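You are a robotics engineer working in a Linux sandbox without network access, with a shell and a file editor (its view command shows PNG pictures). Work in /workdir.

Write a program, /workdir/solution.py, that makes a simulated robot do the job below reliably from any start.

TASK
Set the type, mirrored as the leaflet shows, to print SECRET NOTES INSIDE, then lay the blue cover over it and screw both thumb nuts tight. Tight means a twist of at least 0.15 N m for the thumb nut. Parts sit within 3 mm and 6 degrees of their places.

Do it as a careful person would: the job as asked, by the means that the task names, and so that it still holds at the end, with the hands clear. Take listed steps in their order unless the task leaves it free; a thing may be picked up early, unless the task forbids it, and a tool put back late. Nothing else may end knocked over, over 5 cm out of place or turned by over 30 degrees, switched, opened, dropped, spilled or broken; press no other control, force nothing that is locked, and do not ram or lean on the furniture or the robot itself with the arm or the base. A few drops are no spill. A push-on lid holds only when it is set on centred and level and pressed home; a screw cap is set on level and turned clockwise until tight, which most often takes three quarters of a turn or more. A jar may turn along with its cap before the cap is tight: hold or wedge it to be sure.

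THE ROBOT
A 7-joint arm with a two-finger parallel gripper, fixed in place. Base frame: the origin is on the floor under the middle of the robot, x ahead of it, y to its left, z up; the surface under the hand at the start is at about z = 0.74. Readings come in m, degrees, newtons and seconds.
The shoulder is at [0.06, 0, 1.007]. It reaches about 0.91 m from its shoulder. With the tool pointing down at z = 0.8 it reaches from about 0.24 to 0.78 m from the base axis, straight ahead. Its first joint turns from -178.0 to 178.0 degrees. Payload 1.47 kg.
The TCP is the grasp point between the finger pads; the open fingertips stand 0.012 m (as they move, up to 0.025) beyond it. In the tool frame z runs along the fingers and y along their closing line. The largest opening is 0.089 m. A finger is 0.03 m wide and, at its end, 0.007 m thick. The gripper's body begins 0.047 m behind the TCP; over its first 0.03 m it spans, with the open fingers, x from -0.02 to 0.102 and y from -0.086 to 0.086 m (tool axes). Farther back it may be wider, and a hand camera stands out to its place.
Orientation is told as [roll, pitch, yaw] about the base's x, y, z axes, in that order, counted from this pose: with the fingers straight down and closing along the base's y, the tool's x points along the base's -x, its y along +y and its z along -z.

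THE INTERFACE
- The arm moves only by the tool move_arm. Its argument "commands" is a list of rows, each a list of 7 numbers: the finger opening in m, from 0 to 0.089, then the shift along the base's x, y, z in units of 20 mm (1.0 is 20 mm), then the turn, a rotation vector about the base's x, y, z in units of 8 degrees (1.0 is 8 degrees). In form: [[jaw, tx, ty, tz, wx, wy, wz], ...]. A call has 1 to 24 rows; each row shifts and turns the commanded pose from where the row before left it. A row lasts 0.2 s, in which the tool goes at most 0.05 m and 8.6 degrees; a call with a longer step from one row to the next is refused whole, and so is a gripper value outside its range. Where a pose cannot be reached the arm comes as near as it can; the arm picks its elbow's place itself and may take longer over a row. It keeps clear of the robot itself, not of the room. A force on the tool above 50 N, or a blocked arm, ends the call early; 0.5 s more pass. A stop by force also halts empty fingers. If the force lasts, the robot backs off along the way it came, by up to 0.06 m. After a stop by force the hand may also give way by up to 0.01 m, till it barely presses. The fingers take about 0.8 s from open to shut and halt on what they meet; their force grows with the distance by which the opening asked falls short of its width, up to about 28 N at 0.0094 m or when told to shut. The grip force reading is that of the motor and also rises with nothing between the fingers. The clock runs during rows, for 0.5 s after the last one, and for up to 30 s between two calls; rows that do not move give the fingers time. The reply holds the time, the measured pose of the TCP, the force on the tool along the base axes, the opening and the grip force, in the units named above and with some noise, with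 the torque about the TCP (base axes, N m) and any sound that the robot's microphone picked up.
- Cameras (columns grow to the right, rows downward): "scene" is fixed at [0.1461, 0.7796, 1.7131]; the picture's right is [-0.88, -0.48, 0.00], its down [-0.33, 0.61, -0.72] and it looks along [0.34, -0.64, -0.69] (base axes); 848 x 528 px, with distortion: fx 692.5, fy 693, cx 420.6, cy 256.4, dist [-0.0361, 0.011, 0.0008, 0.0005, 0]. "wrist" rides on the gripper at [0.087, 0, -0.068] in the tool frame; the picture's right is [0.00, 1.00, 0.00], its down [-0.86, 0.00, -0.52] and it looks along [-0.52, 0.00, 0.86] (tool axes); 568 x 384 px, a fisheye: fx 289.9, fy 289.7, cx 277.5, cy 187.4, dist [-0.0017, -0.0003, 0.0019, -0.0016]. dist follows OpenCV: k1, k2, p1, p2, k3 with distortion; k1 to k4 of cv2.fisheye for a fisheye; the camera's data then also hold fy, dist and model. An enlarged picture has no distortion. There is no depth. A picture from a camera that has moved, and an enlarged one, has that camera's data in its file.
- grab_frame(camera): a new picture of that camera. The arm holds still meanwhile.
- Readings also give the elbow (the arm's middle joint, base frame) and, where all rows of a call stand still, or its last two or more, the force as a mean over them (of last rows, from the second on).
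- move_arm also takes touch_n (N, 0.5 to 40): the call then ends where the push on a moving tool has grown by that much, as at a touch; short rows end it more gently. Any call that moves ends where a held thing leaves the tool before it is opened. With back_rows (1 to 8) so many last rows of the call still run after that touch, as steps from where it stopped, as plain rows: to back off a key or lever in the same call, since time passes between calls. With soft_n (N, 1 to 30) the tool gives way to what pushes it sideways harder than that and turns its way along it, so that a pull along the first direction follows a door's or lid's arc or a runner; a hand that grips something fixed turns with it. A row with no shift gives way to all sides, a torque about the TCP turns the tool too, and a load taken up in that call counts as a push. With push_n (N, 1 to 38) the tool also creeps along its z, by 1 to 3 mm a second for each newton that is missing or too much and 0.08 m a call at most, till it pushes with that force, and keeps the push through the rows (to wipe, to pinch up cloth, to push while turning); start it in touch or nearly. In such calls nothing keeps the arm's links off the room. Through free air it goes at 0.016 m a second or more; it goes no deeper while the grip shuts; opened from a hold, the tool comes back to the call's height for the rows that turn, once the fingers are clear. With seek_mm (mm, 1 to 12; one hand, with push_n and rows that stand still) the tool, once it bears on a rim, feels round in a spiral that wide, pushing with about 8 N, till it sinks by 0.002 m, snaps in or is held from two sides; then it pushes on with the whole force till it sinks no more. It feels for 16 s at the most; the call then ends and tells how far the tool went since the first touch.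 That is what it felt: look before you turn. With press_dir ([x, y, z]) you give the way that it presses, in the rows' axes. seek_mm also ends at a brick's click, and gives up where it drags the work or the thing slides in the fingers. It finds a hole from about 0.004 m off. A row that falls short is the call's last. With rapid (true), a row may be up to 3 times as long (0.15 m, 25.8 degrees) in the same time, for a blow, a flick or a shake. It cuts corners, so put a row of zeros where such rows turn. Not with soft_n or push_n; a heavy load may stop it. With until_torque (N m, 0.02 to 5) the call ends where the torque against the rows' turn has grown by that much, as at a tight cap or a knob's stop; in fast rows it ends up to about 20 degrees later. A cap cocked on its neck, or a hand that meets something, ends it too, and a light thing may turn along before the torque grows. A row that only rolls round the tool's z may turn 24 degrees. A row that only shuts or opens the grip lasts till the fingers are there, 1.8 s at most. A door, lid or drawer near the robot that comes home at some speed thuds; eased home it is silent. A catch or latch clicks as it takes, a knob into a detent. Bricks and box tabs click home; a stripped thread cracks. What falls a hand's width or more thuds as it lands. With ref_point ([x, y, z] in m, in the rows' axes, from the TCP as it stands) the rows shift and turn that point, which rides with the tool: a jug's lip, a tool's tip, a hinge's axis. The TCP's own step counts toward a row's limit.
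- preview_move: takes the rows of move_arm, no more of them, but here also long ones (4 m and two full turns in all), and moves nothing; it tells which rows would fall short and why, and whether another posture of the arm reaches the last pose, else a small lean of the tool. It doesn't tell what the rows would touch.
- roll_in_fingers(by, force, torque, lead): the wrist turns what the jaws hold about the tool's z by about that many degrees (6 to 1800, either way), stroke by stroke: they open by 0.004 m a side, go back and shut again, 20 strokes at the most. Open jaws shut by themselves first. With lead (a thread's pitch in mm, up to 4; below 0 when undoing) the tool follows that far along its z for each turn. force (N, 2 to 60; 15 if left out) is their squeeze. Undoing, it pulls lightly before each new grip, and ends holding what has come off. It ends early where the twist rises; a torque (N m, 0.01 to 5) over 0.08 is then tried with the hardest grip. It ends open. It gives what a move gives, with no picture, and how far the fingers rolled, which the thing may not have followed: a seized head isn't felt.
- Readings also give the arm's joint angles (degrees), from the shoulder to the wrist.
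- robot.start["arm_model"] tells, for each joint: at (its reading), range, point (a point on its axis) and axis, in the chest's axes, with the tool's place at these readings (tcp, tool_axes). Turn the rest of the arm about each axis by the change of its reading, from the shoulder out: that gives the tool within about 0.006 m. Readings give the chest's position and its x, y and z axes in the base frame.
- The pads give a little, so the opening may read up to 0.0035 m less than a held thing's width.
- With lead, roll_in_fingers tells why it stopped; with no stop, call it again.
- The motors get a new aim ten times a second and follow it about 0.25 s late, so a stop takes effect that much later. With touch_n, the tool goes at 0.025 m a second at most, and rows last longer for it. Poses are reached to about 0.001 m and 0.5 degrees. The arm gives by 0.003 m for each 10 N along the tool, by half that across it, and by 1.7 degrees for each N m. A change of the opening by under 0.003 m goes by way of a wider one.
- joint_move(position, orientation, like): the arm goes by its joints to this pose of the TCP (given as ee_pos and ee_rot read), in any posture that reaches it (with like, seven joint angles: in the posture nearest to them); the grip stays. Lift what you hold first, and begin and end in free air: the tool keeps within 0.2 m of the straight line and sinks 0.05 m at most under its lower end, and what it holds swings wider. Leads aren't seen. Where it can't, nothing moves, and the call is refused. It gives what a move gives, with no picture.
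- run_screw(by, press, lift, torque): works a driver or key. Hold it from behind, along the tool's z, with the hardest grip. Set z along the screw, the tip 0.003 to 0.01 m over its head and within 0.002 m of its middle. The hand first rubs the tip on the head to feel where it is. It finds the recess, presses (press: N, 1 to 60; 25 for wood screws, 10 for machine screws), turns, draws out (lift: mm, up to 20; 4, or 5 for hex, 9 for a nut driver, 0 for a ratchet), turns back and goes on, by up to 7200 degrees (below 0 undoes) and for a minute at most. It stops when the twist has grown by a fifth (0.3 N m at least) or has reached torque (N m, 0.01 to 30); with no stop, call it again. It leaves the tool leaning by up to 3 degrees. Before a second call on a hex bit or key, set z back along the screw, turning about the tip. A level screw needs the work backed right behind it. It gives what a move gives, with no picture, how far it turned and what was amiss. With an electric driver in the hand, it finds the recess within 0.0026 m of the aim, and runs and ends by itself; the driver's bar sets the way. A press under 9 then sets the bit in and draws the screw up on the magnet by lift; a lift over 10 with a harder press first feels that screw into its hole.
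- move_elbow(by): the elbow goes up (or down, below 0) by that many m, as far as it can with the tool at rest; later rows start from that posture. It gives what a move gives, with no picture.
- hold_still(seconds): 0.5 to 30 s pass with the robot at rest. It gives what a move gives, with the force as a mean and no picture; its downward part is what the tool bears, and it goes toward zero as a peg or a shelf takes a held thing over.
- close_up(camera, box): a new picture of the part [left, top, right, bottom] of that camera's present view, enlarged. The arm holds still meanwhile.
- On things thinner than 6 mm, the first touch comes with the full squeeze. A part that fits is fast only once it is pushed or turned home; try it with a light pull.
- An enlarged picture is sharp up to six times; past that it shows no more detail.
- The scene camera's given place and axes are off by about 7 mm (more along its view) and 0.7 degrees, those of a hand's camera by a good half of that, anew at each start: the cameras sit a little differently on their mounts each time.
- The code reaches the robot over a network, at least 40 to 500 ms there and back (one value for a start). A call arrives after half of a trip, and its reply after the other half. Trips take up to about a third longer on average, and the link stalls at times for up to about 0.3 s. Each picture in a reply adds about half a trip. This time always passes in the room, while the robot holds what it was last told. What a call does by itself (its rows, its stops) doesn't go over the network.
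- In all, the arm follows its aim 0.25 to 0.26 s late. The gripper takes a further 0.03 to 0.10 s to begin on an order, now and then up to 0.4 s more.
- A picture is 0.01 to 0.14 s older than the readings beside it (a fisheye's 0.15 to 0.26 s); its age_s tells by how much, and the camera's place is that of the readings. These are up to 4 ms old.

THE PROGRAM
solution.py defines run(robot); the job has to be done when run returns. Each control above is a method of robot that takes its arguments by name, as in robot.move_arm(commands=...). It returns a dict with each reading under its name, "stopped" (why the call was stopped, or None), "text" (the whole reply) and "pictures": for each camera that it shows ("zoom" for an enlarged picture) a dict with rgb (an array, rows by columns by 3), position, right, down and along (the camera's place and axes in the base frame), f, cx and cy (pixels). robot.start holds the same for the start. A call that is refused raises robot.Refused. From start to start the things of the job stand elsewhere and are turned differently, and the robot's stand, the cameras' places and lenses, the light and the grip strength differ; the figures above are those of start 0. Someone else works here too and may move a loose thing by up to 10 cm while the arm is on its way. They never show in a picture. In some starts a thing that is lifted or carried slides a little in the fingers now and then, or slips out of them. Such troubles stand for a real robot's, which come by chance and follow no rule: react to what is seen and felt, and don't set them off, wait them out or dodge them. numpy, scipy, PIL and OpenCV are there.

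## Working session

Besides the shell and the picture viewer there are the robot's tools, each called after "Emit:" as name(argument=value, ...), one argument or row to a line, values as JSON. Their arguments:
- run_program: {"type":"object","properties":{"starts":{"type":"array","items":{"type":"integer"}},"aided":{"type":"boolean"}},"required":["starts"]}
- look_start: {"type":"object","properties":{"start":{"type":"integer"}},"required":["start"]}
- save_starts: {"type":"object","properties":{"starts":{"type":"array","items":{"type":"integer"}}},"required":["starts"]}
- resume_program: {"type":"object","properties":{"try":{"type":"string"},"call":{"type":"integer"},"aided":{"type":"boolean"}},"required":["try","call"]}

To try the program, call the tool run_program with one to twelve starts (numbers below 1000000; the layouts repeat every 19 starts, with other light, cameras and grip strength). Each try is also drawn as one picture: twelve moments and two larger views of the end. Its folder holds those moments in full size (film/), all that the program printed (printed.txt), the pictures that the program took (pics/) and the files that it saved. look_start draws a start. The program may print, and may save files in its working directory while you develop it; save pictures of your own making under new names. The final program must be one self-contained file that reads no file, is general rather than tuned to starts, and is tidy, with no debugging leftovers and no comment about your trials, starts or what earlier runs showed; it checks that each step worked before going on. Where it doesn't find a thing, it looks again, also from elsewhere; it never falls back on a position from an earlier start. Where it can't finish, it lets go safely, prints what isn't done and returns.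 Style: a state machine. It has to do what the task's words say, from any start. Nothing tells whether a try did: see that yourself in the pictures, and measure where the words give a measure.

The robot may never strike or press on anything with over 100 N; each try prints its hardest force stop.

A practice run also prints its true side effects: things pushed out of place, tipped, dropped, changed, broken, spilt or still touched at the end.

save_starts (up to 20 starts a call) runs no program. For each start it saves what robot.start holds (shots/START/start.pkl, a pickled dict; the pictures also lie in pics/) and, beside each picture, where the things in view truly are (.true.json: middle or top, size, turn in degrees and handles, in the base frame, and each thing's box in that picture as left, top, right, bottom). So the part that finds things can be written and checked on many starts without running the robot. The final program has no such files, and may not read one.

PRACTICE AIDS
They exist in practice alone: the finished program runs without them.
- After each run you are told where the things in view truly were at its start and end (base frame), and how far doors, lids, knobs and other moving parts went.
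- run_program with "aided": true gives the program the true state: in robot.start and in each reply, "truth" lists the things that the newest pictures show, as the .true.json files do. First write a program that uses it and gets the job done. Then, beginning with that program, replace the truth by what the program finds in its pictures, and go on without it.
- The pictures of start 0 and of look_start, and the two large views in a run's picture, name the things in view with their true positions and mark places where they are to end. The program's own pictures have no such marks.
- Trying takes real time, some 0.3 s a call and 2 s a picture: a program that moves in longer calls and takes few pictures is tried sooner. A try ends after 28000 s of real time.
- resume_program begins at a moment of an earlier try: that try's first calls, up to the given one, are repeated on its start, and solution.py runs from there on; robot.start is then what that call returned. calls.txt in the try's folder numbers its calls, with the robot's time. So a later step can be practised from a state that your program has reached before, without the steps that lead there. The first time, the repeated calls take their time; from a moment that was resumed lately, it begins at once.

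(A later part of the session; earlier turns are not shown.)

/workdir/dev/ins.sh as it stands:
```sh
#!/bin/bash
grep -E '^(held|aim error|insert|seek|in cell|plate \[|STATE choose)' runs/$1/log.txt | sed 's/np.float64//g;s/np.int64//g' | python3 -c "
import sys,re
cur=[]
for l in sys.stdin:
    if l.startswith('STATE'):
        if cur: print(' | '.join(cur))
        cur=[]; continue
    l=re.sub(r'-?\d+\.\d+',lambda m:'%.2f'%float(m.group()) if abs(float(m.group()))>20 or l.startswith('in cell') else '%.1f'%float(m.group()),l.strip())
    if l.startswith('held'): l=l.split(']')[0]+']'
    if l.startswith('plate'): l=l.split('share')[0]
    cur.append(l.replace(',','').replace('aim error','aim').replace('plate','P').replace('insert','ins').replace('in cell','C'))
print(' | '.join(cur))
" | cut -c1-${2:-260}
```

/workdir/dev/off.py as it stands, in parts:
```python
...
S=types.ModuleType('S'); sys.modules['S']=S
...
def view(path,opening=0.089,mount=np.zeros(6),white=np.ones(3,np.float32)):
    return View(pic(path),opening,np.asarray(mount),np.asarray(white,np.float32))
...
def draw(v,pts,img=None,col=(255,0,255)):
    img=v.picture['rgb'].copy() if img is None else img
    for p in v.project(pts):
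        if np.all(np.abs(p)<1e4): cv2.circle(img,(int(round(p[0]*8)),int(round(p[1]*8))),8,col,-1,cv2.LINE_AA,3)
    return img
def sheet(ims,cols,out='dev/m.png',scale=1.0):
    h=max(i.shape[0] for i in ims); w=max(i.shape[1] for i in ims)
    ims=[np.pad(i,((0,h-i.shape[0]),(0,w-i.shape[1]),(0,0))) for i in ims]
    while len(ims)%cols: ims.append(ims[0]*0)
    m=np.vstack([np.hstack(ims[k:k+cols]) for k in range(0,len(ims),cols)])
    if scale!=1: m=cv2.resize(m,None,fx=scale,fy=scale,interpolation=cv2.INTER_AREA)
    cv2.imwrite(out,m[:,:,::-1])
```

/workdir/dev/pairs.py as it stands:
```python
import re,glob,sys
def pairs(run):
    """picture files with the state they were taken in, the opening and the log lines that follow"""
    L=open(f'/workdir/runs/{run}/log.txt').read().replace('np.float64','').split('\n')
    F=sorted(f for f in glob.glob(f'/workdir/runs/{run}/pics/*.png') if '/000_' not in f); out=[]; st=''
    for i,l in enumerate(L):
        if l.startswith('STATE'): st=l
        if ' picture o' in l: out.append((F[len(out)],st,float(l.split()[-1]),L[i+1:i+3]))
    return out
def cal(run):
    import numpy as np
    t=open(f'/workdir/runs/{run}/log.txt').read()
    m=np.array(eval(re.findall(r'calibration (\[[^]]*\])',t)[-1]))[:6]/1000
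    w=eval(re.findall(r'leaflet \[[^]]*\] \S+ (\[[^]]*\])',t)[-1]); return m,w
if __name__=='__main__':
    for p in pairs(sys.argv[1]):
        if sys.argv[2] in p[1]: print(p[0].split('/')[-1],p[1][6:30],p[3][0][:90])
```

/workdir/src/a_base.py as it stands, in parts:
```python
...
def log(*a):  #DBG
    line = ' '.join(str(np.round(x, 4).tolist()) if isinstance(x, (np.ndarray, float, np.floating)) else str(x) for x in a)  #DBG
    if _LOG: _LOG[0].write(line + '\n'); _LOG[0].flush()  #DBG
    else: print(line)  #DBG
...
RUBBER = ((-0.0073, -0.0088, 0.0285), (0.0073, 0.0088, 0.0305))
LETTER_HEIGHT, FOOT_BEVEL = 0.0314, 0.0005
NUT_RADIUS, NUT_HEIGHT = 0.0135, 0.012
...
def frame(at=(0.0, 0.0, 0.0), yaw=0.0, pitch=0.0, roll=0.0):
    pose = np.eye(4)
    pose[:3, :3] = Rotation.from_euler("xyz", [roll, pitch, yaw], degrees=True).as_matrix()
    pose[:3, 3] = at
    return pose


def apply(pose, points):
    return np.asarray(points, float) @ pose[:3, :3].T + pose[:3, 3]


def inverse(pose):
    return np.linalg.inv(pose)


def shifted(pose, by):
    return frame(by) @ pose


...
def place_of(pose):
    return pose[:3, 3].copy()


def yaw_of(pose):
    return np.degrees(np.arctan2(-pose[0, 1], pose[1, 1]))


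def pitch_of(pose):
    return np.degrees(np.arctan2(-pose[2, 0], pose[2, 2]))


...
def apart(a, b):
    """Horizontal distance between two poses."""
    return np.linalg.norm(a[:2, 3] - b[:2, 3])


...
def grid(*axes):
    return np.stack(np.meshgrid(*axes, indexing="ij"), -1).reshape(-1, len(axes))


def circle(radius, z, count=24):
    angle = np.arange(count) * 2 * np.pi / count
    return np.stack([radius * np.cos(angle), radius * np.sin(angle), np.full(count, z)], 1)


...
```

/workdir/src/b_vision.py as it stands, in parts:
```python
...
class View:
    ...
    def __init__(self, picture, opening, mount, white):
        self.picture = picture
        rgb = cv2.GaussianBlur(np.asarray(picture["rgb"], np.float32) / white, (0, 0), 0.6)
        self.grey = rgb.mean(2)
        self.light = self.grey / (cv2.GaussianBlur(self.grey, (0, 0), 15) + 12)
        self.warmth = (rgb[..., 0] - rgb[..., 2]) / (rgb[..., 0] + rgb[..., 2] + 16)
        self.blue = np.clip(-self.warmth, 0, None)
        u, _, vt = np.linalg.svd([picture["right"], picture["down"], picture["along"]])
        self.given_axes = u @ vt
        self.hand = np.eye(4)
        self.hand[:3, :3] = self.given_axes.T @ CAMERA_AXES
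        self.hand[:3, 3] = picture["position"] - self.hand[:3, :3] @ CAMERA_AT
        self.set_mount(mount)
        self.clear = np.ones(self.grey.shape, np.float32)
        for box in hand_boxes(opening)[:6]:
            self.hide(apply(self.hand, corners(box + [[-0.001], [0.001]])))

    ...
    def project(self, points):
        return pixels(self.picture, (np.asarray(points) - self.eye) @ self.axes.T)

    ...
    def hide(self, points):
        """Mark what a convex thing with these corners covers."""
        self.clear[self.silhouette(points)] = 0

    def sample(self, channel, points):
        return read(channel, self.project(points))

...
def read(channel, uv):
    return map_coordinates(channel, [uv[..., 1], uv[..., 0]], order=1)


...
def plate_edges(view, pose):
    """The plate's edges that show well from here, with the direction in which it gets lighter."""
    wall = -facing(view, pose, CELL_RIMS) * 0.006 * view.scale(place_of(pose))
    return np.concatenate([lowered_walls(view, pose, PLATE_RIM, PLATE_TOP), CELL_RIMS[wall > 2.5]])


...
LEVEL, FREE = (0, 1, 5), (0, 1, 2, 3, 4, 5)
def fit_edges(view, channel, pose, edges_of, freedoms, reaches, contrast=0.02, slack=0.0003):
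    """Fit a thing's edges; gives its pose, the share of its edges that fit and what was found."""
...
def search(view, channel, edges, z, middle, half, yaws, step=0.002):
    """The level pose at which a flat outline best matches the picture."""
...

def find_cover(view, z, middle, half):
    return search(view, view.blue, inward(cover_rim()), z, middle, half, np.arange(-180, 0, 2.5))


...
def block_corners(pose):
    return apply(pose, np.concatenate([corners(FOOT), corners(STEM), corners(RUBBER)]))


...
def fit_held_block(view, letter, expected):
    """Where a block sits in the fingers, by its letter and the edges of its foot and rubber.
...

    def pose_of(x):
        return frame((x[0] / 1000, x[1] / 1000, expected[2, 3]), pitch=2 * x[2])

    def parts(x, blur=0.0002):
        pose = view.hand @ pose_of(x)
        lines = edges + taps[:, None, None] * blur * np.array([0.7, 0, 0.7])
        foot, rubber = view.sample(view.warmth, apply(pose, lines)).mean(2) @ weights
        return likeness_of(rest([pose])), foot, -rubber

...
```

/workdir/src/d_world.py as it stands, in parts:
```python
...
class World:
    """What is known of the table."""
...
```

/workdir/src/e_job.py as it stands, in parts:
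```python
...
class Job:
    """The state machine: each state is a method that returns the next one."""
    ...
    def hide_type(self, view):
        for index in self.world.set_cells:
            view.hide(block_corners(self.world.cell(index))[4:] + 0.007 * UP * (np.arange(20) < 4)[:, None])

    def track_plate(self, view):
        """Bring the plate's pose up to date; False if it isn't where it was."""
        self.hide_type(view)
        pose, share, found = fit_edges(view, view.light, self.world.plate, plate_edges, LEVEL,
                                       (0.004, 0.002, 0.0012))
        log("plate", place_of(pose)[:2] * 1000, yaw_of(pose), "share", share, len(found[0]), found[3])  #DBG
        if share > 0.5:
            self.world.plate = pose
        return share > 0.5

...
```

```bash
cd /workdir && grep -A3 -B1 '^seek' runs/015_start5/log.txt | cut -c1-250 | sed 's/np.float64//g' | head -36; tail -5 runs/015_start2/calls.txt | cut -c1-600; grep -A12 '^seek' runs/015_start1/log.txt | tail -8| cut -c1-250
```

```text
   #82 t 177.2 [0.5562, -0.0712, 0.7861] [0.2, -0.1, -90.2] e [0.0, 0.0, 0.0] F [-0.2, 0.1, -0.3] Tz 0.01 w 0.0193 q [20, 25, -29, 121, 19, 39, -111] the tool went since the first touch: [-0.0011, 0.0004, -0.0068] stopped in row 3: it sank and bears 
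seek [-0.4298, 0.7673, -0.1972]
   #83 t 178.5 [0.5561, -0.0712, 0.7861] [0.1, -0.1, -90.1] e [-0.1, 0.0, 0.0] F [-0.1, 0.1, -0.9] Tz -0.01 w 0.0246 q [20, 25, -29, 121, 19, 39, -111]
   #84 t 179.8 [0.5561, -0.0715, 0.8354] [0.2, -0.1, -90.2] e [-0.1, -0.3, 0.1] F [0.5, -0.3, 0.1] Tz -0.02 w 0.0246 q [22, 19, -32, 120, 14, 45, -108]
STATE check_block 290 ('S', [0.3665, 0.0792, 0.7403], -62)
--
   #101 t 212.3 [0.5563, -0.0489, 0.7871] [0.2, -1.2, -90.7] e [0.0, 0.0, 0.0] F [0.3, 1.9, 1.6] Tz 0.03 w 0.019 q [22, 24, -28, 122, 16, 38, -106] the tool went since the first touch: [-0.0006, 0.0009, -0.0068] stopped in row 3: it sank and bears ag
seek [0.0326, 0.8965, 0.1461]
   #102 t 213.4 [0.5562, -0.0489, 0.787] [0.1, -1.2, -90.7] e [-0.1, 0.0, -0.1] F [0.6, -0.2, -0.2] Tz 0.0 w 0.0245 q [22, 24, -28, 122, 16, 38, -106]
   #103 t 214.8 [0.5571, -0.049, 0.8349] [0.2, -1.2, -90.7] e [0.8, -0.1, -0.3] F [-0.2, -0.2, -0.5] Tz -0.01 w 0.0245 q [24, 18, -30, 120, 11, 44, -102]
STATE check_block 344 ('E', [0.5733, 0.1518, 0.7403], 117)
--
   #122 t 246.4 [0.5562, -0.0265, 0.7867] [0.2, 0.0, -90.7] e [0.0, 0.0, 0.0] F [1.0, -0.4, -0.1] Tz 0.01 w 0.0191 q [24, 24, -27, 122, 17, 38, -105] the tool went since the first touch: [-0.0012, 0.0006, -0.007] stopped in row 3: it sank and bears a
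seek [-0.337, 0.8957, 0.0793]
   #123 t 247.6 [0.5561, -0.0266, 0.7866] [0.1, 0.0, -90.7] e [-0.1, -0.1, -0.1] F [0.2, -0.9, -0.2] Tz 0.01 w 0.0249 q [24, 24, -27, 122, 17, 38, -105]
   #124 t 248.9 [0.556, -0.0272, 0.836] [0.2, 0.0, -90.7] e [-0.2, -0.7, 0.7] F [-0.8, -0.1, 0.3] Tz -0.02 w 0.0249 q [25, 17, -30, 121, 12, 44, -101]
STATE check_block 393 ('C', [0.6622, 0.287, 0.7403], 175)
--
   #137 t 280.3 [0.5524, -0.0062, 0.787] [1.3, -0.4, -90.4] e [0.0, 0.0, 0.0] F [0.5, 0.2, 1.5] Tz 0.0 w 0.019 q [24, 22, -25, 124, 15, 35, -101] the tool went since the first touch: [-0.0045, -0.0008, 0.0002] stopped in row 3: it sank and bears agai
seek [-4.1377, 0.025, 0.0569]
   #138 t 281.4 [0.5524, -0.0062, 0.7869] [1.3, -0.5, -90.4] e [0.0, 0.0, -0.1] F [0.2, -0.9, 0.0] Tz -0.02 w 0.0249 q [24, 22, -25, 124, 15, 35, -101]
   #139 t 282.8 [0.552, -0.0063, 0.8353] [0.2, -0.6, -90.4] e [-0.4, -0.1, -0.0] F [-0.2, 0.6, -0.4] Tz -0.04 w 0.0249 q [26, 16, -27, 122, 10, 44, -97]
STATE check_block 448 ('R', [0.4735, -0.1902, 0.7403], -160)
--
   #153 t 310.2 [0.5537, 0.016, 0.7868] [-0.1, -0.1, -90.1] e [0.0, 0.0, 0.0] F [-0.5, 0.9, 1.0] Tz 0.01 w 0.0187 q [26, 23, -24, 122, 15, 38, -98] the tool went since the first touch: [-0.0002, 0.0003, -0.0064] stopped in row 3: it sank and bears ag
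seek [0.2606, 1.0693, -0.1023]
   #154 t 311.3 [0.5537, 0.016, 0.7867] [-0.2, -0.1, -90.1] e [0.0, 0.0, -0.1] F [0.6, 0.1, 0.9] Tz -0.02 w 0.0248 q [26, 23, -24, 122, 15, 38, -98]
   #155 t 312.6 [0.5531, 0.0158, 0.8347] [-0.1, -0.1, -90.2] e [-0.6, -0.2, -0.6] F [-0.6, 0.3, 0.3] Tz -0.02 w 0.0248 q [27, 16, -26, 121, 10, 44, -95]
STATE check_block 500 ('E', [0.5422, -0.3175, 0.7403], 148)
--
   #169 t 338.8 [0.5534, 0.0386, 0.7864] [-0.2, -0.2, -90.5] e [0.0, 0.0, 0.0] F [0.1, 0.4, 0.3] Tz -0.04 w 0.0189 q [28, 23, -23, 122, 14, 38, -95] the tool went since the first touch: [-0.0007, 0.0006, -0.0067] stopped in row 3: it sank and bears a
seek [-0.0445, 1.5231, -0.0201]
   #170 t 339.9 [0.5534, 0.0386, 0.7864] [-0.2, -0.2, -90.5] e [0.0, 0.0, 0.0] F [0.3, 0.0, 0.2] Tz 0.0 w 0.0248 q [28, 23, -23, 122, 14, 38, -95]
   #171 t 341.2 [0.5542, 0.0378, 0.8357] [-0.2, -0.2, -90.5] e [0.8, -0.8, 0.4] F [-0.9, -0.5, -0.8] Tz -0.01 w 0.0248 q [29, 17, -25, 121, 10, 45, -92]
STATE check_block 544 ('T', [0.418, -0.0521, 0.7403], -164)
--
72 146.2 s move_arm
73 162.5 s move_arm
74 164.1 s move_arm
75 165.3 s move_arm
76 165.5 s close_up
--
seek [-4.5709, -0.8064, 0.2383]
   #133 t 248.7 [0.602, 0.094, 0.7868] [1.2, -0.3, -90.1] e [0.0, 0.0, 0.0] F [0.0, -0.8, 0.4] Tz -0.01 w 0.025 q [-4, 30, 15, 110, -12, 41, -72]
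   #134 t 250.0 [0.6017, 0.0936, 0.8347] [0.2, -0.4, -90.1] e [-0.3, -0.4, -0.4] F [0.1, -0.3, -0.4] Tz -0.01 w 0.025 q [-5, 25, 16, 108, -10, 48, -73]
STATE check_block 404 ('R', [0.5483, -0.143, 0.7401], -85)
   #135 picture off [0.0, 0.0, -0.2] opening 0.025
plate [568.6846, 78.3813] -89.9426 share 0.6164 50 73
in cell 3 R [-0.4152, -2.6771] 0.2156 0.9503
```

```bash
cd /workdir && for s in 3 4 5; do dev/ins.sh 015_start$s 900 | grep 'C 0 S.*C 1 E'; grep calibration runs/015_start$s/log.txt | cut -c1-90; done; python3 dev/pairs.py 015_start5 check_type; python3 dev/pairs.py 015_start5 _block | head -8
```

```text
P [516.34 75.78] -90.08  | C 0 S [-1.14 0.10] 0.15 0.97 | C 1 E [-1.03 0.16] 0.03 0.98 | C 2 C [-0.97 0.15] -0.25 0.97 | C 3 R [-0.65 0.24] -0.02 0.98 | C 4 E [-0.58 0.25] 0.14 0.99 | C 5 T [-0.46 0.24] 0.05 0.98 | C 6 N [-0.94 0.30] -0.04 0.97 | C 7 O [-0.59 0.38] 0.10 0.98 | C 8 T [-0.69 0.29] 0.21 0.99 | C 9 E [-0.78 -0.02] 0.35 0.99 | C 10 S [-0.71 -0.01] 0.20 0.98 | C 11 I [-1.08 0.17] -0.08 0.99 | C 12 N [-0.59 -0.05] 0.17 0.97 | C 13 S [-0.42 -0.05] 0.34 0.98 | C 14 I [-0.52 0.10] -0.83 0.99 | C 15 D [-0.25 -0.05] 0.33 0.99 | C 16 E [-0.32 0.35] 0.04 0.99
calibration [-1.41, -0.83, -0.55, 6.89, 0.79, -2.81, -0.6, -3.98, -0.06, -0.13] [0.89, 0.9
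P [517.77 -71.26] -89.24  | C 0 S [0.21 -0.12] 0.31 0.97 | C 1 E [0.27 -0.07] 0.10 0.98 | C 2 C [0.24 0.15] -0.14 0.97 | C 3 R [0.18 0.19] -0.02 0.98 | C 4 E [0.46 0.18] -0.20 0.98 | C 5 T [0.33 0.24] 0.03 0.98 | C 6 N [0.33 0.32] -0.06 0.97 | C 7 O [-0.04 -0.14] 0.11 0.97 | C 8 T [0.48 0.26] -0.08 0.98 | C 9 E [0.57 0.27] 0.15 0.99 | C 10 S [0.68 -0.04] 0.25 0.98 | C 11 I [0.31 0.08] 0.05 0.99 | C 12 N [-0.09 0.44] 0.03 0.98 | C 13 S [0.46 -0.05] 0.18 0.98 | C 14 I [0.54 0.16] -0.02 1.00 | C 15 D [0.56 0.01] 0.35 0.98 | C 16 E [0.31 -0.02] 0.07 0.99
calibration [0.83, 1.29, -3.05, -0.37, -5.29, 4.21, 8.22, -0.39, 0.22, 0.2] [0.98, 1.0, 0.
P [516.60 -21.99] -90.16  | C 0 S [-0.86 -0.04] 0.37 0.98 | C 1 E [-0.63 0.00] -0.01 0.99 | C 2 C [-0.59 -0.00] -0.32 0.98 | C 3 R [-0.09 -0.33] 0.03 0.99 | C 4 E [-0.11 -0.10] 0.06 0.98 | C 5 T [0.00 -0.40] 0.14 0.98 | C 6 N [-0.45 -0.27] -0.03 0.98 | C 7 O [-0.32 0.23] 0.18 0.98 | C 8 T [-0.65 0.23] 0.18 0.99 | C 9 E [-0.59 -0.31] 0.18 0.99 | C 10 S [-0.00 -0.27] 0.35 0.99 | C 11 I [-0.54 0.36] 0.13 0.99 | C 12 N [-0.38 -0.17] 0.15 0.98 | C 13 S [-0.18 -0.16] 0.38 0.99 | C 14 I [-0.54 -0.20] -0.08 0.99 | C 15 D [-0.20 -0.10] 0.81 0.99 | C 16 E [-0.20 0.29] -0.38 0.98
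calibration [1.61, -0.27, -9.37, 1.47, -10.61, 0.32, 10.32, -0.33, 0.28, -0.06] [0.94, 0.9
447_zoom.png check_type 1223 ('E', [0 plate [516.6008, -21.9888] -90.1573 share 1.0 84 84
096_zoom.png set_block 257 ('S', [0.3 held [-1.03, 0.1, 0.54] [0.9, 0.157, 0.082]
105_zoom.png check_block 290 ('S', [0 plate [519.5185, -20.7428] -90.0243 share 0.8427 89 89
115_zoom.png set_block 307 ('E', [0.5 held [-0.83, 0.07, 1.18] [0.757, 0.186, 0.093]
127_zoom.png check_block 344 ('E', [0 plate [519.4272, -20.2469] -90.0561 share 0.84 91 100
139_zoom.png set_block 360 ('C', [0.6 held [-0.05, -0.08, 0.23] [0.819, 0.152, 0.105]
151_zoom.png check_block 393 ('C', [0 plate [519.4281, -20.3613] -90.118 share 0.8172 87 93
161_zoom.png set_block 405 ('R', [0.4 held [-0.8, -0.02, 0.81] [0.688, 0.174, 0.087]
168_zoom.png check_block 448 ('R', [0 plate [516.3528, -21.0037] -90.2914 share 0.7436 72 78
```

```bash
cd /workdir && dev/ins.sh 015_start4 | head -18 | cut -c1-190; echo; dev/ins.sh 015_start0 | head -18| cut -c1-190
```

```text
held [-1.2 -0.0 1.1] | P [519.29 -70.20] -89.80  | aim [0.6 0.3 -0.2] | ins [0.4 1.0 7.0] | seek [-0.3 1.7 0.2] | P [519.59 -70.19] -89.77  | C 0 S [-0.61 -0.39] 0.94 0.94
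held [-1.4 -0.0 1.0] | P [519.50 -70.02] -89.83  | aim [0.1 0.5 -0.5] | ins [0.5 1.2 7.2] | seek [-0.3 1.0 0.5] | P [519.60 -70.34] -89.80  | C 1 E [-0.52 -0.16] 0.29 0.94
held [-0.9 -0.1 0.3] | P [519.48 -70.24] -89.86  | aim [0.0 0.0 0.0] | ins [0.0 0.2 7.7] | seek [0.0 1.4 0.0] | P [520.10 -70.29] -89.75  | C 2 C [-0.65 -0.32] 0.89 0.95
held [-2.2 0.0 0.7] | P [519.62 -70.25] -89.89  | aim [0.6 -0.1 0.7] | ins [-0.2 0.4 9.3] | seek [-0.1 2.9 1.4] | P [520.38 -70.40] -89.78  | C 3 R [-0.84 -0.32] 0.26 0.95
held [-1.6 -0.1 1.2] | P [519.52 -70.40] -89.92  | aim [0.2 -0.2 -0.2] | ins [0.3 -0.2 7.8] | seek [0.2 2.4 0.1] | P [519.63 -70.16] -89.97  | C 4 E [-1.03 0.14] 0.77 0.94
held [-2.4 0.2 1.2] | P [519.64 -70.53] -89.91  | aim [0.1 0.8 0.1] | ins [0.4 1.6 6.6] | seek [-2.5 0.3 0.1] | P [517.91 -71.86] -89.45  | C 5 T [-1.37 0.26] 0.22 0.93
held [-1.3 -0.0 1.6] | P [517.67 -71.47] -89.25  | aim [-0.8 0.0 0.4] | ins [-0.9 0.0 7.9] | seek [-0.1 1.2 0.2] | P [517.67 -71.49] -89.21  | C 6 N [-0.32 0.13] -0.04 0.94
held [-1.9 -0.1 0.9] | P [517.80 -71.27] -89.24  | ins [1.0 0.6 8.7] | seek [-0.5 2.7 1.2] | P [517.81 -71.30] -89.25  | C 7 O [-1.03 -0.31] 2.47 0.95
held [-0.6 0.0 0.8] | P [517.65 -71.36] -89.29  | aim [-0.0 0.2 0.3] | ins [0.2 0.7 7.1] | seek [0.2 1.0 0.2] | P [517.74 -71.19] -89.26  | C 8 T [-0.50 0.06] 0.04 0.93
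held [-1.2 0.0 0.8] | P [517.98 -71.63] -89.30  | aim [-0.0 -0.0 0.3] | ins [0.1 0.1 7.8] | seek [0.1 0.9 0.2] | P [517.93 -71.54] -89.24  | C 9 E [-0.49 0.12] 0.33 0.95
held [-3.0 -0.0 -0.6] | P [518.16 -71.86] -89.27  | ins [0.1 1.7 10.7] | held [2.5 -0.0 1.5] | P [517.76 -71.51] -89.26  | aim [-0.2 0.0 0.2] | ins [0.1 0.8 -0.6] | P [518.02 -71.86] -89.24 
held [-1.3 1.1 0.8] | P [517.69 -71.31] -89.17  | aim [0.1 0.2 0.2] | ins [0.4 0.1 7.5] | seek [0.8 1.3 0.1] | P [517.58 -71.52] -89.28  | C 11 I [-0.49 -0.24] 0.09 0.94
held [-1.0 0.4 1.8] | P [517.86 -71.43] -89.18  | aim [-0.4 0.3 -0.5] | ins [0.0 -0.5 7.7] | seek [0.4 2.6 0.2] | P [517.75 -71.07] -89.30  | C 12 N [-0.96 0.16] 0.31 0.92
held [-1.1 -0.0 1.1] | P [517.86 -71.16] -89.23  | aim [-0.2 0.7 0.1] | ins [-0.0 0.8 7.4] | seek [-0.5 1.5 0.0] | P [517.78 -71.20] -89.27  | C 13 S [-0.48 -0.35] 0.41 0.95
held [-1.0 -1.4 1.2] | P [518.11 -71.26] -89.28  | aim [0.1 -0.1 0.2] | ins [0.1 -0.1 8.2] | seek [-2.0 2.3 0.3] | P [517.88 -70.95] -89.25  | C 14 I [-0.91 -0.36] 0.04 0.93
held [-1.5 -0.1 1.1] | P [517.93 -72.71] -89.33  | aim [0.4 -0.1 0.3] | ins [0.6 -0.2 7.7] | seek [-0.7 2.5 0.1] | P [518.14 -71.25] -89.27  | C 15 D [-0.39 -0.37] -0.72 0.96
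held [-2.5 -0.1 1.2] | P [518.21 -71.81] -89.27  | aim [0.5 0.2 -0.2] | ins [0.6 0.2 8.3] | seek [-0.7 2.7 0.4] | P [518.08 -71.55] -89.27  | C 16 E [-1.25 -0.36] -0.10 0.94
P [517.77 -71.26] -89.24  | C 0 S [0.21 -0.12] 0.31 0.97 | C 1 E [0.27 -0.07] 0.10 0.98 | C 2 C [0.24 0.15] -0.14 0.97 | C 3 R [0.18 0.19] -0.02 0.98 | C 4 E [0.46 0.18] -0.20 0.98 | C 5 T [

held [-1.1 0.2 1.2] | P [569.48 -20.50] -89.72  | aim [0.0 0.1 -0.6] | ins [-0.3 1.2 6.6] | seek [-4.5 0.8 0.2] | P [566.63 -20.71] -90.81  | C 0 S [-0.52 -0.11] 1.08 0.94
held [-1.0 0.1 0.4] | P [566.77 -20.61] -90.88  | aim [-0.2 -0.4 0.2] | ins [0.4 -0.2 8.1] | seek [0.0 2.3 0.2] | P [566.83 -20.37] -90.74  | C 1 E [-0.81 0.33] 0.44 0.93
held [-0.5 0.2 1.1] | P [566.74 -20.73] -90.91  | ins [0.8 -0.5 8.1] | seek [0.4 2.4 0.3] | P [566.95 -20.29] -90.75  | C 2 C [-1.03 0.07] 1.37 0.94
held [-0.6 0.1 1.1] | P [566.89 -20.38] -90.83  | aim [0.1 0.2 -0.1] | ins [0.0 0.9 0.2] | P [566.87 -20.23] -90.77  | C 3 R [-0.29 -0.10] -0.30 0.96
held [-1.3 0.1 1.4] | P [566.97 -20.62] -90.82  | aim [-0.4 0.0 0.0] | ins [0.2 -1.0 7.9] | seek [-0.3 1.2 -0.1] | P [566.78 -21.23] -91.30  | C 4 E [-0.61 -0.12] 0.59 0.94
held [-1.0 0.2 0.7] | P [566.89 -20.59] -90.81  | aim [-1.1 -0.4 -0.5] | ins [-0.7 -0.4 7.9] | seek [0.2 2.3 0.2] | P [567.15 -20.56] -90.88  | C 5 T [-1.16 -0.08] 0.62 0.94
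held [-0.2 0.1 1.1] | P [566.66 -20.31] -90.74  | aim [0.3 0.4 0.3] | ins [-0.2 1.3 0.1] | P [567.07 -20.25] -90.70  | C 6 N [-0.21 -0.25] -0.04 0.95
held [-0.5 0.3 1.1] | P [566.93 -20.28] -90.76  | aim [0.2 -0.1 -0.3] | ins [-0.0 -0.7 7.8] | seek [-0.0 1.7 0.2] | P [567.00 -20.22] -90.73  | C 7 O [-0.75 0.23] 3.27 0.95
held [0.2 0.3 1.0] | P [567.31 -20.10] -90.79  | aim [0.4 0.1 -0.1] | ins [-0.4 -0.1 6.5] | seek [-0.7 -0.1 0.1] | P [566.07 -21.12] -90.83  | C 8 T [-0.50 0.33] -0.09 0.93
held [-1.4 0.1 0.5] | P [565.88 -21.42] -90.84  | aim [-0.4 -0.3 0.6] | ins [0.0 -0.3 8.0] | seek [0.4 2.3 0.2] | P [566.07 -21.02] -90.80  | C 9 E [-0.96 0.34] 0.35 0.94
held [-1.4 0.1 1.3] | P [566.05 -21.20] -90.82  | aim [-0.5 0.2 -0.1] | ins [-0.2 0.2 7.6] | seek [-0.5 1.8 0.1] | P [566.07 -21.01] -90.78  | C 10 S [-0.68 -0.22] 0.69 0.94
held [-0.8 0.4 0.7] | P [565.58 -20.71] -90.73  | aim [0.5 0.0 0.5] | ins [0.8 0.9 7.4] | seek [-0.3 1.1 0.1] | P [565.76 -20.83] -90.80  | C 11 I [-0.37 -0.26] 0.63 0.94
held [-1.6 0.1 0.4] | P [565.67 -20.60] -90.70  | ins [0.3 -1.1 9.1] | seek [-0.5 3.0 1.2] | P [566.02 -20.51] -90.71  | C 12 N [-0.77 -0.36] -0.52 0.93
held [-0.9 0.2 1.3] | P [565.87 -20.57] -90.67  | aim [-0.6 0.3 0.8] | ins [-0.4 0.6 6.6] | seek [-3.3 -0.3 0.3] | P [563.50 -21.63] -90.64  | C 13 S [-0.47 -0.22] 0.19 0.94
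held [-0.8 -0.2 0.7] | P [563.51 -21.73] -90.63  | aim [0.2 -0.2 -0.2] | ins [0.5 -0.2 7.8] | seek [-0.7 0.9 0.1] | P [563.62 -21.91] -90.62  | C 14 I [-0.37 -0.33] 0.37 0.93
held [-1.3 0.2 1.2] | P [561.85 -22.78] -92.01  | P [563.10 -21.92] -90.62  | held [0.1 0.3 0.8] | P [563.73 -21.88] -90.63  | aim [0.2 -0.1 -0.5] | ins [0.4 0.0 8.0] | seek [0.1 1.9 0.5] | 
held [-1.0 0.3 0.8] | P [564.28 -21.66] -90.24  | aim [0.2 1.4 0.4] | ins [-0.3 1.3 6.3] | seek [-1.4 -1.9 -0.0] | P [563.33 -21.83] -89.71  | C 16 E [2.44 -1.20] 0.86 0.94
```

```bash
cd /workdir && cat > dev/t30.py <<'EOF'
from off import *
from pairs import *
import sys
run=sys.argv[1]; m,w=cal(run); ims=[]
for f,st,op,nxt in [p for p in pairs(run) if 'set_block' in p[1] and p[3][0].startswith('held')][:4]:
    v=view(f,op,m,w)
    exp=frame((0.004,0,-0.038))
    img=cv2.resize(v.picture['rgb'],None,fx=3,fy=3,interpolation=cv2.INTER_CUBIC)
    pose=v.hand@exp
    pts=np.concatenate([grid([x],np.linspace(-0.007,0.007,8),[z]) for x,z in ((-0.0094,0),(-0.0094,0.0075),(-0.0078,0.0075),(-0.0078,0.0285),(-0.0073,0.0305),(0.0073,0.0305))])
    uv=(v.project(apply(pose,pts))+0.5)*3-0.5
    for p in uv: cv2.circle(img,(int(p[0]*8),int(p[1]*8)),12,(0,255,255),-1,cv2.LINE_AA,3)
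    c=uv.mean(0).astype(int); ims.append(img[max(0,c[1]-260):c[1]+330,c[0]-160:c[0]+160]); print(nxt[0])
sheet(ims,4)
EOF
python3 dev/t30.py 015_start4; grep -B7 -m3 '^held' runs/015_start4/log.txt | cut -c1-200
```

```text
held [-1.24, -0.01, 1.14] [0.893, 0.186, 0.07]
held [-1.43, -0.01, 1.01] [0.879, 0.185, 0.083]
held [-0.91, -0.14, 0.28] [0.859, 0.198, 0.109]
held [-2.25, 0.03, 0.69] [0.825, 0.19, 0.089]
   #57 t 124.0 [0.4213, -0.0514, 0.7796] [-0.1, -0.1, 114.8] e [0.9, -0.1, -0.6] F [0.5, 0.4, 0.4] Tz 0.01 w 0.0333 q [-42, 3, 33, 151, -3, 27, 59]
   #58 t 125.1 [0.4209, -0.0515, 0.7786] [-0.1, -0.1, 114.8] e [1.0, -0.2, -0.7] F [-0.1, 0.7, -0.6] Tz 0.01 w 0.0333 q [-42, 3, 33, 151, -4, 27, 60]
   #59 t 126.4 [0.4209, -0.0515, 0.7786] [-0.1, -0.1, 114.8] e [1.0, -0.2, -0.7] F [0.1, 0.2, -0.4] Tz -0.02 w 0.0191 q [-42, 3, 33, 151, -4, 27, 60]
STATE set_block 204 ('S', [0.4187, -0.0477, 0.7402], 115)
   #60 t 131.7 [0.5576, -0.1165, 0.8345] [-0.1, -0.1, -89.8] e [0.8, -0.8, -1.1] F [-0.3, 0.0, 0.0] Tz 0.03 w 0.0191 q [-51, 23, 41, 117, -20, 47, -89]
   #61 t 134.2 [0.5574, -0.1167, 0.8044] [-0.1, -0.1, -89.9] e [0.6, -1.0, -1.2] F [-0.4, -1.0, 0.7] Tz 0.02 w 0.0191 q [-49, 26, 38, 118, -24, 44, -87]
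   #62 picture off [-0.0, 0.2, 0.1] opening 0.0191
held [-1.24, -0.01, 1.14] [0.893, 0.186, 0.07]
--
   #78 t 161.9 [0.5027, -0.2637, 0.7783] [0.1, -0.1, 60.0] e [1.1, 0.1, 0.1] F [0.3, -0.1, -0.2] Tz 0.04 w 0.0328 q [-35, 25, 4, 118, -3, 38, 91]
   #79 t 163.2 [0.5028, -0.2638, 0.7785] [0.1, -0.1, 60.3] e [1.2, -0.0, 0.3] F [0.7, -0.1, 0.0] Tz -0.04 w 0.0193 q [-35, 25, 4, 118, -3, 38, 91]
STATE set_block 263 ('E', [0.504, -0.2604, 0.7402], 60)
   #80 t 168.9 [0.5465, -0.1317, 0.8356] [0.1, 0.1, -134.8] e [1.6, -1.0, 0.3] F [0.4, -0.2, 0.1] Tz 0.0 w 0.0193 q [-46, 19, 32, 119, -14, 45, -50]
   #81 t 170.8 [0.5586, -0.0953, 0.8368] [0.2, 0.0, -89.9] e [1.9, -0.9, 1.5] F [0.1, 0.8, -0.5] Tz 0.0 w 0.0193 q [-50, 22, 42, 118, -20, 47, -87]
   #82 t 173.4 [0.5587, -0.096, 0.8064] [0.1, 0.1, -89.6] e [2.0, -1.6, 1.1] F [0.6, 0.3, 0.7] Tz 0.02 w 0.0193 q [-48, 26, 39, 118, -23, 43, -85]
   #83 picture off [0.1, 0.2, 0.1] opening 0.0193
held [-1.43, -0.01, 1.01] [0.879, 0.185, 0.083]
--
   #98 t 199.7 [0.3679, 0.1977, 0.7792] [0.0, -0.1, 131.2] e [0.2, -0.9, 0.1] F [0.4, 0.7, -0.3] Tz 0.02 w 0.0331 q [-38, 9, 68, 150, -17, 28, 94]
   #99 t 200.8 [0.3683, 0.1979, 0.7782] [0.0, -0.1, 131.7] e [0.4, -0.9, -0.3] F [1.2, 0.0, 0.3] Tz -0.01 w 0.0331 q [-38, 9, 68, 150, -18, 28, 94]
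   #100 t 202.1 [0.3684, 0.1979, 0.7784] [0.0, 0.0, 131.7] e [0.5, -0.9, -0.1] F [-0.9, 0.1, -0.1] Tz 0.0 w 0.0192 q [-38, 9, 68, 150, -18, 28, 94]
STATE set_block 327 ('C', [0.3657, 0.2011, 0.7402], 131)
   #101 t 207.1 [0.5563, -0.0745, 0.8364] [-0.1, 0.0, -90.0] e [-0.3, -2.3, 1.2] F [-0.8, -0.1, 0.4] Tz -0.01 w 0.0192 q [-51, 22, 45, 119, -22, 47, -83]
   #102 t 209.6 [0.5563, -0.0735, 0.8053] [0.0, -0.1, -89.7] e [-0.3, -1.3, 0.1] F [0.6, 0.5, -0.6] Tz 0.01 w 0.0192 q [-49, 26, 42, 120, -26, 43, -81]
   #103 picture off [-0.2, -0.2, 0.1] opening 0.0192
held [-0.91, -0.14, 0.28] [0.859, 0.198, 0.109]
```

View /workdir/dev/m.png

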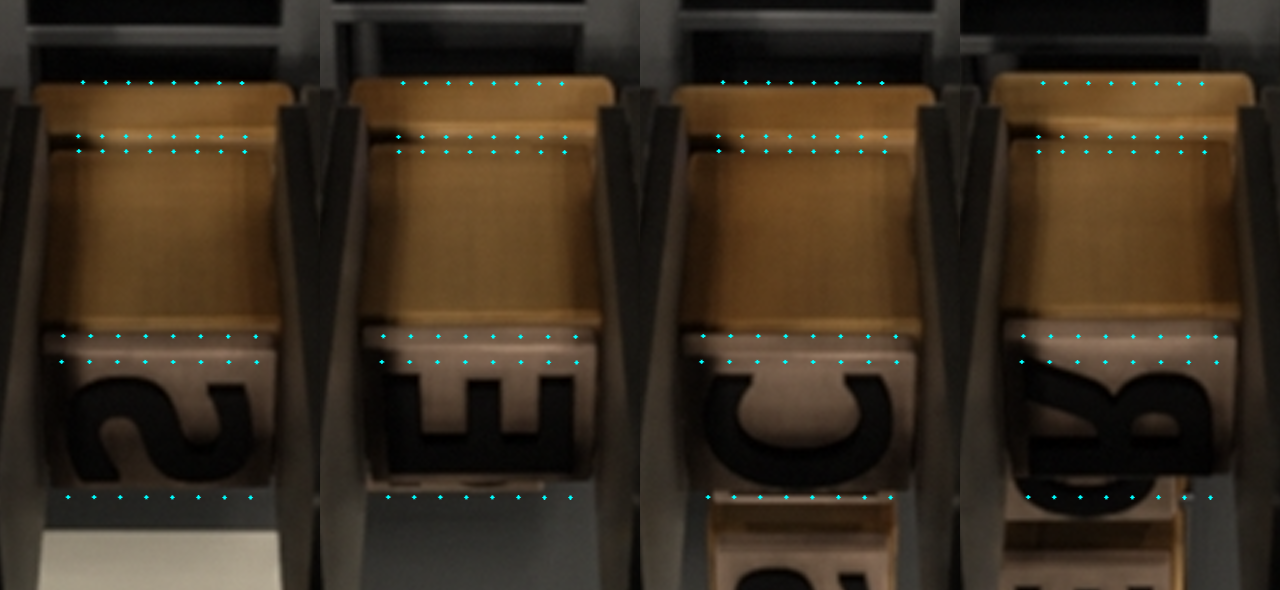

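```bash
cd /workdir && python3 - <<'EOF'
p='src/b_vision.py'; s=open(p).read()
s=s.replace('''        self.warmth = (rgb[..., 0] - rgb[..., 2]) / (rgb[..., 0] + rgb[..., 2] + 16)
''','''        self.tint = rgb[..., 0] - rgb[..., 2]
        self.warmth = self.tint / (rgb[..., 0] + rgb[..., 2] + 16)
''')
s=s.replace('''    def pose_of(x):
        return frame((x[0] / 1000, x[1] / 1000, expected[2, 3]), pitch=2 * x[2])
''','''    wood = np.median(view.sample(view.tint, apply(view.hand @ expected, edges[0, 0] + (0.001, 0, 0.016))))
    tint = view.tint / max(2 * wood, 40)

    def pose_of(x):
        return frame((x[0] / 1000, x[1] / 1000, expected[2, 3]), pitch=2 * x[2])
''')
s=s.replace("view.sample(view.warmth, apply(pose, lines))","view.sample(tint, apply(pose, lines))")
open(p,'w').write(s)
EOF
cat > dev/t31.py <<'EOF'
from off import *
from pairs import *
import sys,re
S.log=lambda *a:None
def records(run):
    L=open(f'/workdir/runs/{run}/log.txt').read().replace('np.float64','').split('\n')
    F=sorted(f for f in glob.glob(f'/workdir/runs/{run}/pics/*.png') if '/000_' not in f); k=0; out=[]
    def pose(l):
        m=re.search(r't [\d.]+ (\[[^]]*\]) (\[[^]]*\])',l); p=eval(m.group(1)); r=eval(m.group(2)); return frame(p,r[2],r[1],r[0])
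    for i,l in enumerate(L):
        if ' picture o' in l: f=F[k]; op=float(l.split()[-1]); k+=1
        if l.startswith('STATE set_block') and L[i-1].startswith('   #') and ' t ' in L[i-2] and 'w 0.03' in L[i-2]:
            kind,pl,yaw=eval(l[l.index('('):]); h=inverse(pose(L[i-2]))@frame(pl,yaw); cur=dict(kind=kind,exp=frame((h[0,3],0,h[2,3]))); out.append(cur)
        if l.startswith('held') and 'f' not in cur: cur.update(f=f,op=op,old=eval(l[5:l.index(']')+1]))
        if l.startswith('insert') and 'ins' not in cur: cur['ins']=eval(l[7:])
        elif l.startswith('insert'): cur['again']=1
        if l.startswith('seek') and 'seek' not in cur: cur['seek']=eval(l[5:])
    return [r for r in out if 'ins' in r and 'again' not in r]
if __name__=='__main__':
  for run in sys.argv[1:]:
    m,w=cal(run); rows=[]
    for r in records(run):
        v=view(r['f'],r['op'],m,w); h=fit_held_block(v,r['kind'],r['exp'])
        if h is None: print('none',r['f']); continue
        fin=r.get('seek',r['ins']); d=(h[0,3]-r['exp'][0,3])*1000
        rows.append((r['old'][0],d,pitch_of(h),h[1,3]*1000,fin[1],fin[2],fin[1]-(d-r['old'][0]),fin[1]+r['old'][0]))
    rows=np.array(rows); ok=(abs(rows[:,5])<0.6)
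    print(run,'old,new,pitch,y,fin,finz,resid(new),resid(dead)','\n med',np.median(rows[ok],0).round(2),'\n sd ',rows[ok].std(0).round(2))
EOF
python3 dev/t31.py 015_start0 015_start3 015_start4 015_start5
```

```text
015_start0 old,new,pitch,y,fin,finz,resid(new),resid(dead) 
 med [-0.92 -0.13 -0.29  0.16  1.23  0.17  0.57  0.36] 
 sd  [0.43 0.4  0.33 0.09 1.11 0.13 1.11 1.09]
015_start3 old,new,pitch,y,fin,finz,resid(new),resid(dead) 
 med [-0.88 -0.11 -0.3  -0.21  0.96  0.01  0.11 -0.02] 
 sd  [0.42 0.42 0.43 0.09 0.92 0.14 0.91 0.95]
015_start4 old,new,pitch,y,fin,finz,resid(new),resid(dead) 
 med [-1.25 -0.43 -0.3   0.01  1.48  0.17  0.66  0.46] 
 sd  [0.51 0.49 0.32 0.59 0.73 0.13 0.7  0.88]
015_start5 old,new,pitch,y,fin,finz,resid(new),resid(dead) 
 med [-0.8  -0.09 -0.83  0.06  1.07  0.06  0.34  0.36] 
 sd  [0.3  0.37 1.13 0.3  0.44 0.19 0.44 0.53]
```

```bash
cd /workdir && python3 dev/pairs.py 015_start0 _block | tail -7; grep '^plate \[' runs/015_start0/log.txt | awk '{print $6,$7,$8}' | tr '\n' ';'; cat > dev/t32.py <<'EOF'
from off import *
from pairs import *
import sys,re
run=sys.argv[1]; m,w=cal(run); ims=[]
P=[p for p in pairs(run) if any(l.startswith('plate [') for l in p[3])]
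for f,st,op,nxt in [P[int(k)] for k in sys.argv[2:]]:
    v=view(f,op,m,w); l=[l for l in nxt if l.startswith('plate [')][0]; xy=eval(l[6:l.index(']')+1]); yaw=float(l.split(']')[1].split()[0])
    pose=frame((xy[0]/1000,xy[1]/1000,0.7402),yaw); e=plate_edges(v,pose); ims.append(draw(v,apply(pose,e[:,0]))); print(l)
sheet(ims,3,scale=0.75)
EOF
python3 dev/t32.py 015_start0 -6 -5 -4 -3 -2 -1
```

```text
400_zoom.png check_block 1096 ('I', [ plate [563.6193, -21.9138] -90.6189 share 0.9714 35 35
411_zoom.png set_block 1111 ('D', [0. held [-1.33, 0.17, 1.23] [0.803, 0.195, 0.082]
414_zoom.png set_block 1111 ('D', [0. plate [563.0995, -21.9227] -90.6172 share 1.0 107 107
417_zoom.png set_block 1135 ('D', [0. held [0.13, 0.35, 0.79] [0.864, 0.184, 0.11]
428_zoom.png check_block 1177 ('D', [ plate [563.6591, -22.8979] -90.6168 share 0.8837 38 43
448_zoom.png set_block 1229 ('E', [0. held [-0.97, 0.3, 0.77] [0.763, 0.164, 0.101]
460_zoom.png check_block 1288 ('E', [ plate [563.333, -21.829] -89.7066 share 0.4571 16 35
0.9048 102 105;0.7802 86 91;0.8537 118 123;0.8229 88 96;0.7407 102 108;0.8043 84 92;0.802 92 101;0.7683 76 82;0.8447 96 103;0.439 72 82;0.7381 75 84;0.7714 58 70;0.9208 99 101;0.9754 120 122;0.9375 95 96;1.0 113 113;1.0 82 82;1.0 79 79;0.7312 93 93;1.0 85 85;0.9865 74 74;0.9663 89 89;1.0 51 51;0.9808 52 52;1.0 53 53;1.0 48 48;1.0 37 37;1.0 43 43;0.9655 29 29;0.9714 35 35;0.3333 30 39;1.0 107 107;0.9744 39 39;0.8837 38 43;0.7879 33 33;0.4571 16 35;plate [561.8539, -22.7765] -92.0066 share 0.3333 30 39
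plate [563.0995, -21.9227] -90.6172 share 1.0 107 107
plate [563.7349, -21.8767] -90.634 share 0.9744 39 39
plate [563.6591, -22.8979] -90.6168 share 0.8837 38 43
plate [564.2759, -21.6577] -90.2385 share 0.7879 33 33
plate [563.333, -21.829] -89.7066 share 0.4571 16 35
```

View /workdir/dev/m.png

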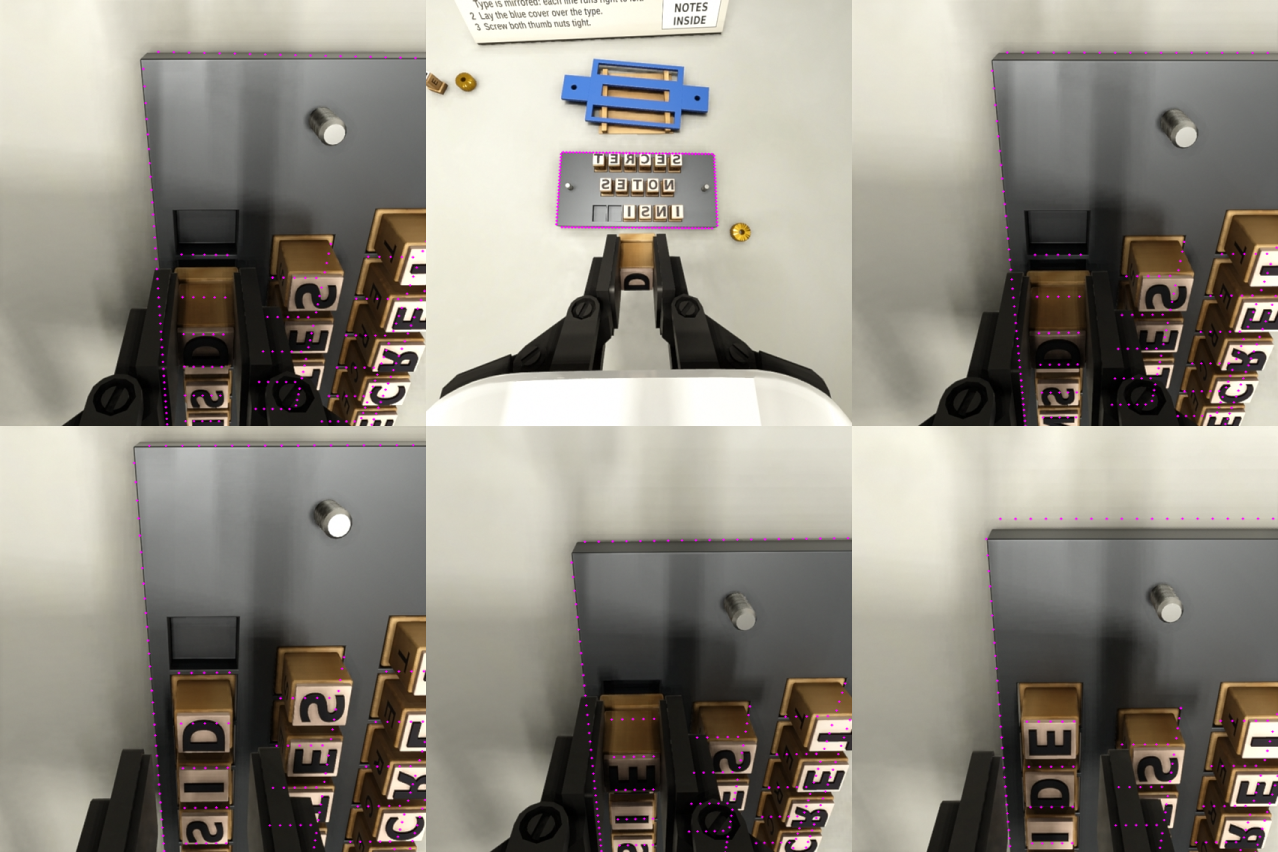

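```bash
cd /workdir && python3 - <<'EOF'
p='src/a_base.py'; s=open(p).read()
s=s.replace("0.0314, 0.0005","0.0314, 0.0003"); open(p,'w').write(s)
p='src/b_vision.py'; s=open(p).read()
s=s.replace("return frame((x[0] / 1000, x[1] / 1000, expected[2, 3]), pitch=2 * x[2])","return frame((x[0] / 1000, np.clip(x[1], -0.3, 0.3) / 1000, expected[2, 3]), pitch=2 * x[2])")
s=s.replace('''def find_cover(view''','''def fit_plate(view, near):
    """The plate's pose, a few mm from that one at most, and the share of its edges that fit."""
    fits = [fit_edges(view, view.light, near, plate_edges, LEVEL, (0.0012, 0.001))]
    for by in ((0, 0, 0), (0.004, 0, 0), (-0.004, 0, 0), (0, 0.004, 0), (0, -0.004, 0)):
        if max(share for _, share, _ in fits) < 0.93:
            fits.append(fit_edges(view, view.light, shifted(near, by), plate_edges, LEVEL,
                                  (0.004, 0.002, 0.001)))
    return max(fits, key=lambda fit: fit[1] - 20 * apart(fit[0], near))[:2]


def find_cover(view''')
open(p,'w').write(s)
p='src/e_job.py'; s=open(p).read()
a=s.index("        pose, share, found = fit_edges(view, view.light, self.world.plate"); b=s.index("        if share > 0.5:")
s=s[:a]+'''        pose, share = fit_plate(view, self.world.plate)
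        log("plate", place_of(pose)[:2] * 1000, yaw_of(pose), "share", share)  #DBG
'''+s[b:]
open(p,'w').write(s)
EOF
cat > dev/t33.py <<'EOF'
from off import *
from pairs import *
import sys,re
for run in sys.argv[1:]:
    m,w=cal(run); t=open(f'/workdir/runs/{run}/log.txt').read()
    c=re.findall(r'calibration .* (\[[^]]*\]) (\S+)',t)[-1]; W=World(); W.plate=frame(eval(c[0]),float(c[1])); J=Job.__new__(Job); J.world=W
    n=0; out=[]
    for f,st,op,nxt in pairs(run):
        ls=[l for l in nxt if l.startswith('plate [')]
        if not ls: continue
        v=view(f,op,m,w); l=ls[0]; xy=np.array(eval(l[6:l.index(']')+1])); yaw=float(l.split(']')[1].split()[0]); sh=float(l.split()[5])
        if 'check_block' in st: W.set_cells.append(n); n+=1
        else: v.hide(block_corners(v.hand@frame((0.004,0,-0.038))))
        if n>17: break
        J.hide_type(v); t0=time.time(); pose,share=fit_plate(v,W.plate); d=place_of(pose)[:2]*1000-xy
        if share>0.5: W.plate=pose
        if abs(d).max()>0.25 or share<0.7: print(run,f[-12:-9],st[6:15],n,d.round(2),round(yaw_of(pose)-yaw,2),'old',sh,'new',round(share,2),round(time.time()-t0,2))
EOF
python3 dev/t33.py 015_start{0,1,2,3,4,5}
```

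```text
015_start0 180 check_blo 5 [0.09 0.7 ] 0.55 old 0.439 new 0.76 0.77
015_start0 411 set_block 15 [2.01 1.06] 1.41 old 0.3333 new 0.97 0.07
015_start0 428 check_blo 16 [0.01 1.23] -0.01 old 0.8837 new 1.0 0.06
015_start0 448 set_block 16 [-0.78 -3.96] -0.46 old 0.7879 new 1.0 0.6
015_start0 460 check_blo 17 [-0.05 -6.3 ] -0.05 old 0.4571 new 1.0 0.59
015_start1 163 check_blo 4 [-2.63  0.  ] -0.17 old 0.6164 new 0.79 0.84
015_start2 095 check_blo 1 [-7.04  0.21] -0.0 old 0.4526 new 0.95 0.48
015_start4 138 check_blo 3 [-0.63 -0.  ] -0.03 old 0.7556 new 0.78 0.52
015_start4 164 check_blo 4 [-0.63 -0.02] 0.02 old 0.725 new 0.75 0.74
015_start4 426 set_block 15 [0.07 1.33] 0.07 old 0.8649 new 1.0 0.06
015_start5 275 set_block 9 [0.01 0.85] 0.01 old 0.8352 new 1.0 0.05
015_start5 423 check_blo 16 [-0.   1.2] -0.01 old 0.8837 new 1.0 0.04
015_start5 434 set_block 16 [-0.26 -3.99] -0.15 old 0.7273 new 1.0 0.47
015_start5 438 set_block 16 [-0.13 -3.06] -0.08 old 0.8529 new 0.97 0.06
015_start5 444 check_blo 17 [-0.1  -3.29] -0.07 old 0.8571 new 1.0 0.53
015_start5 447 check_typ 17 [-0.01 -3.29] 0.0 old 1.0 new 0.99 0.04
```

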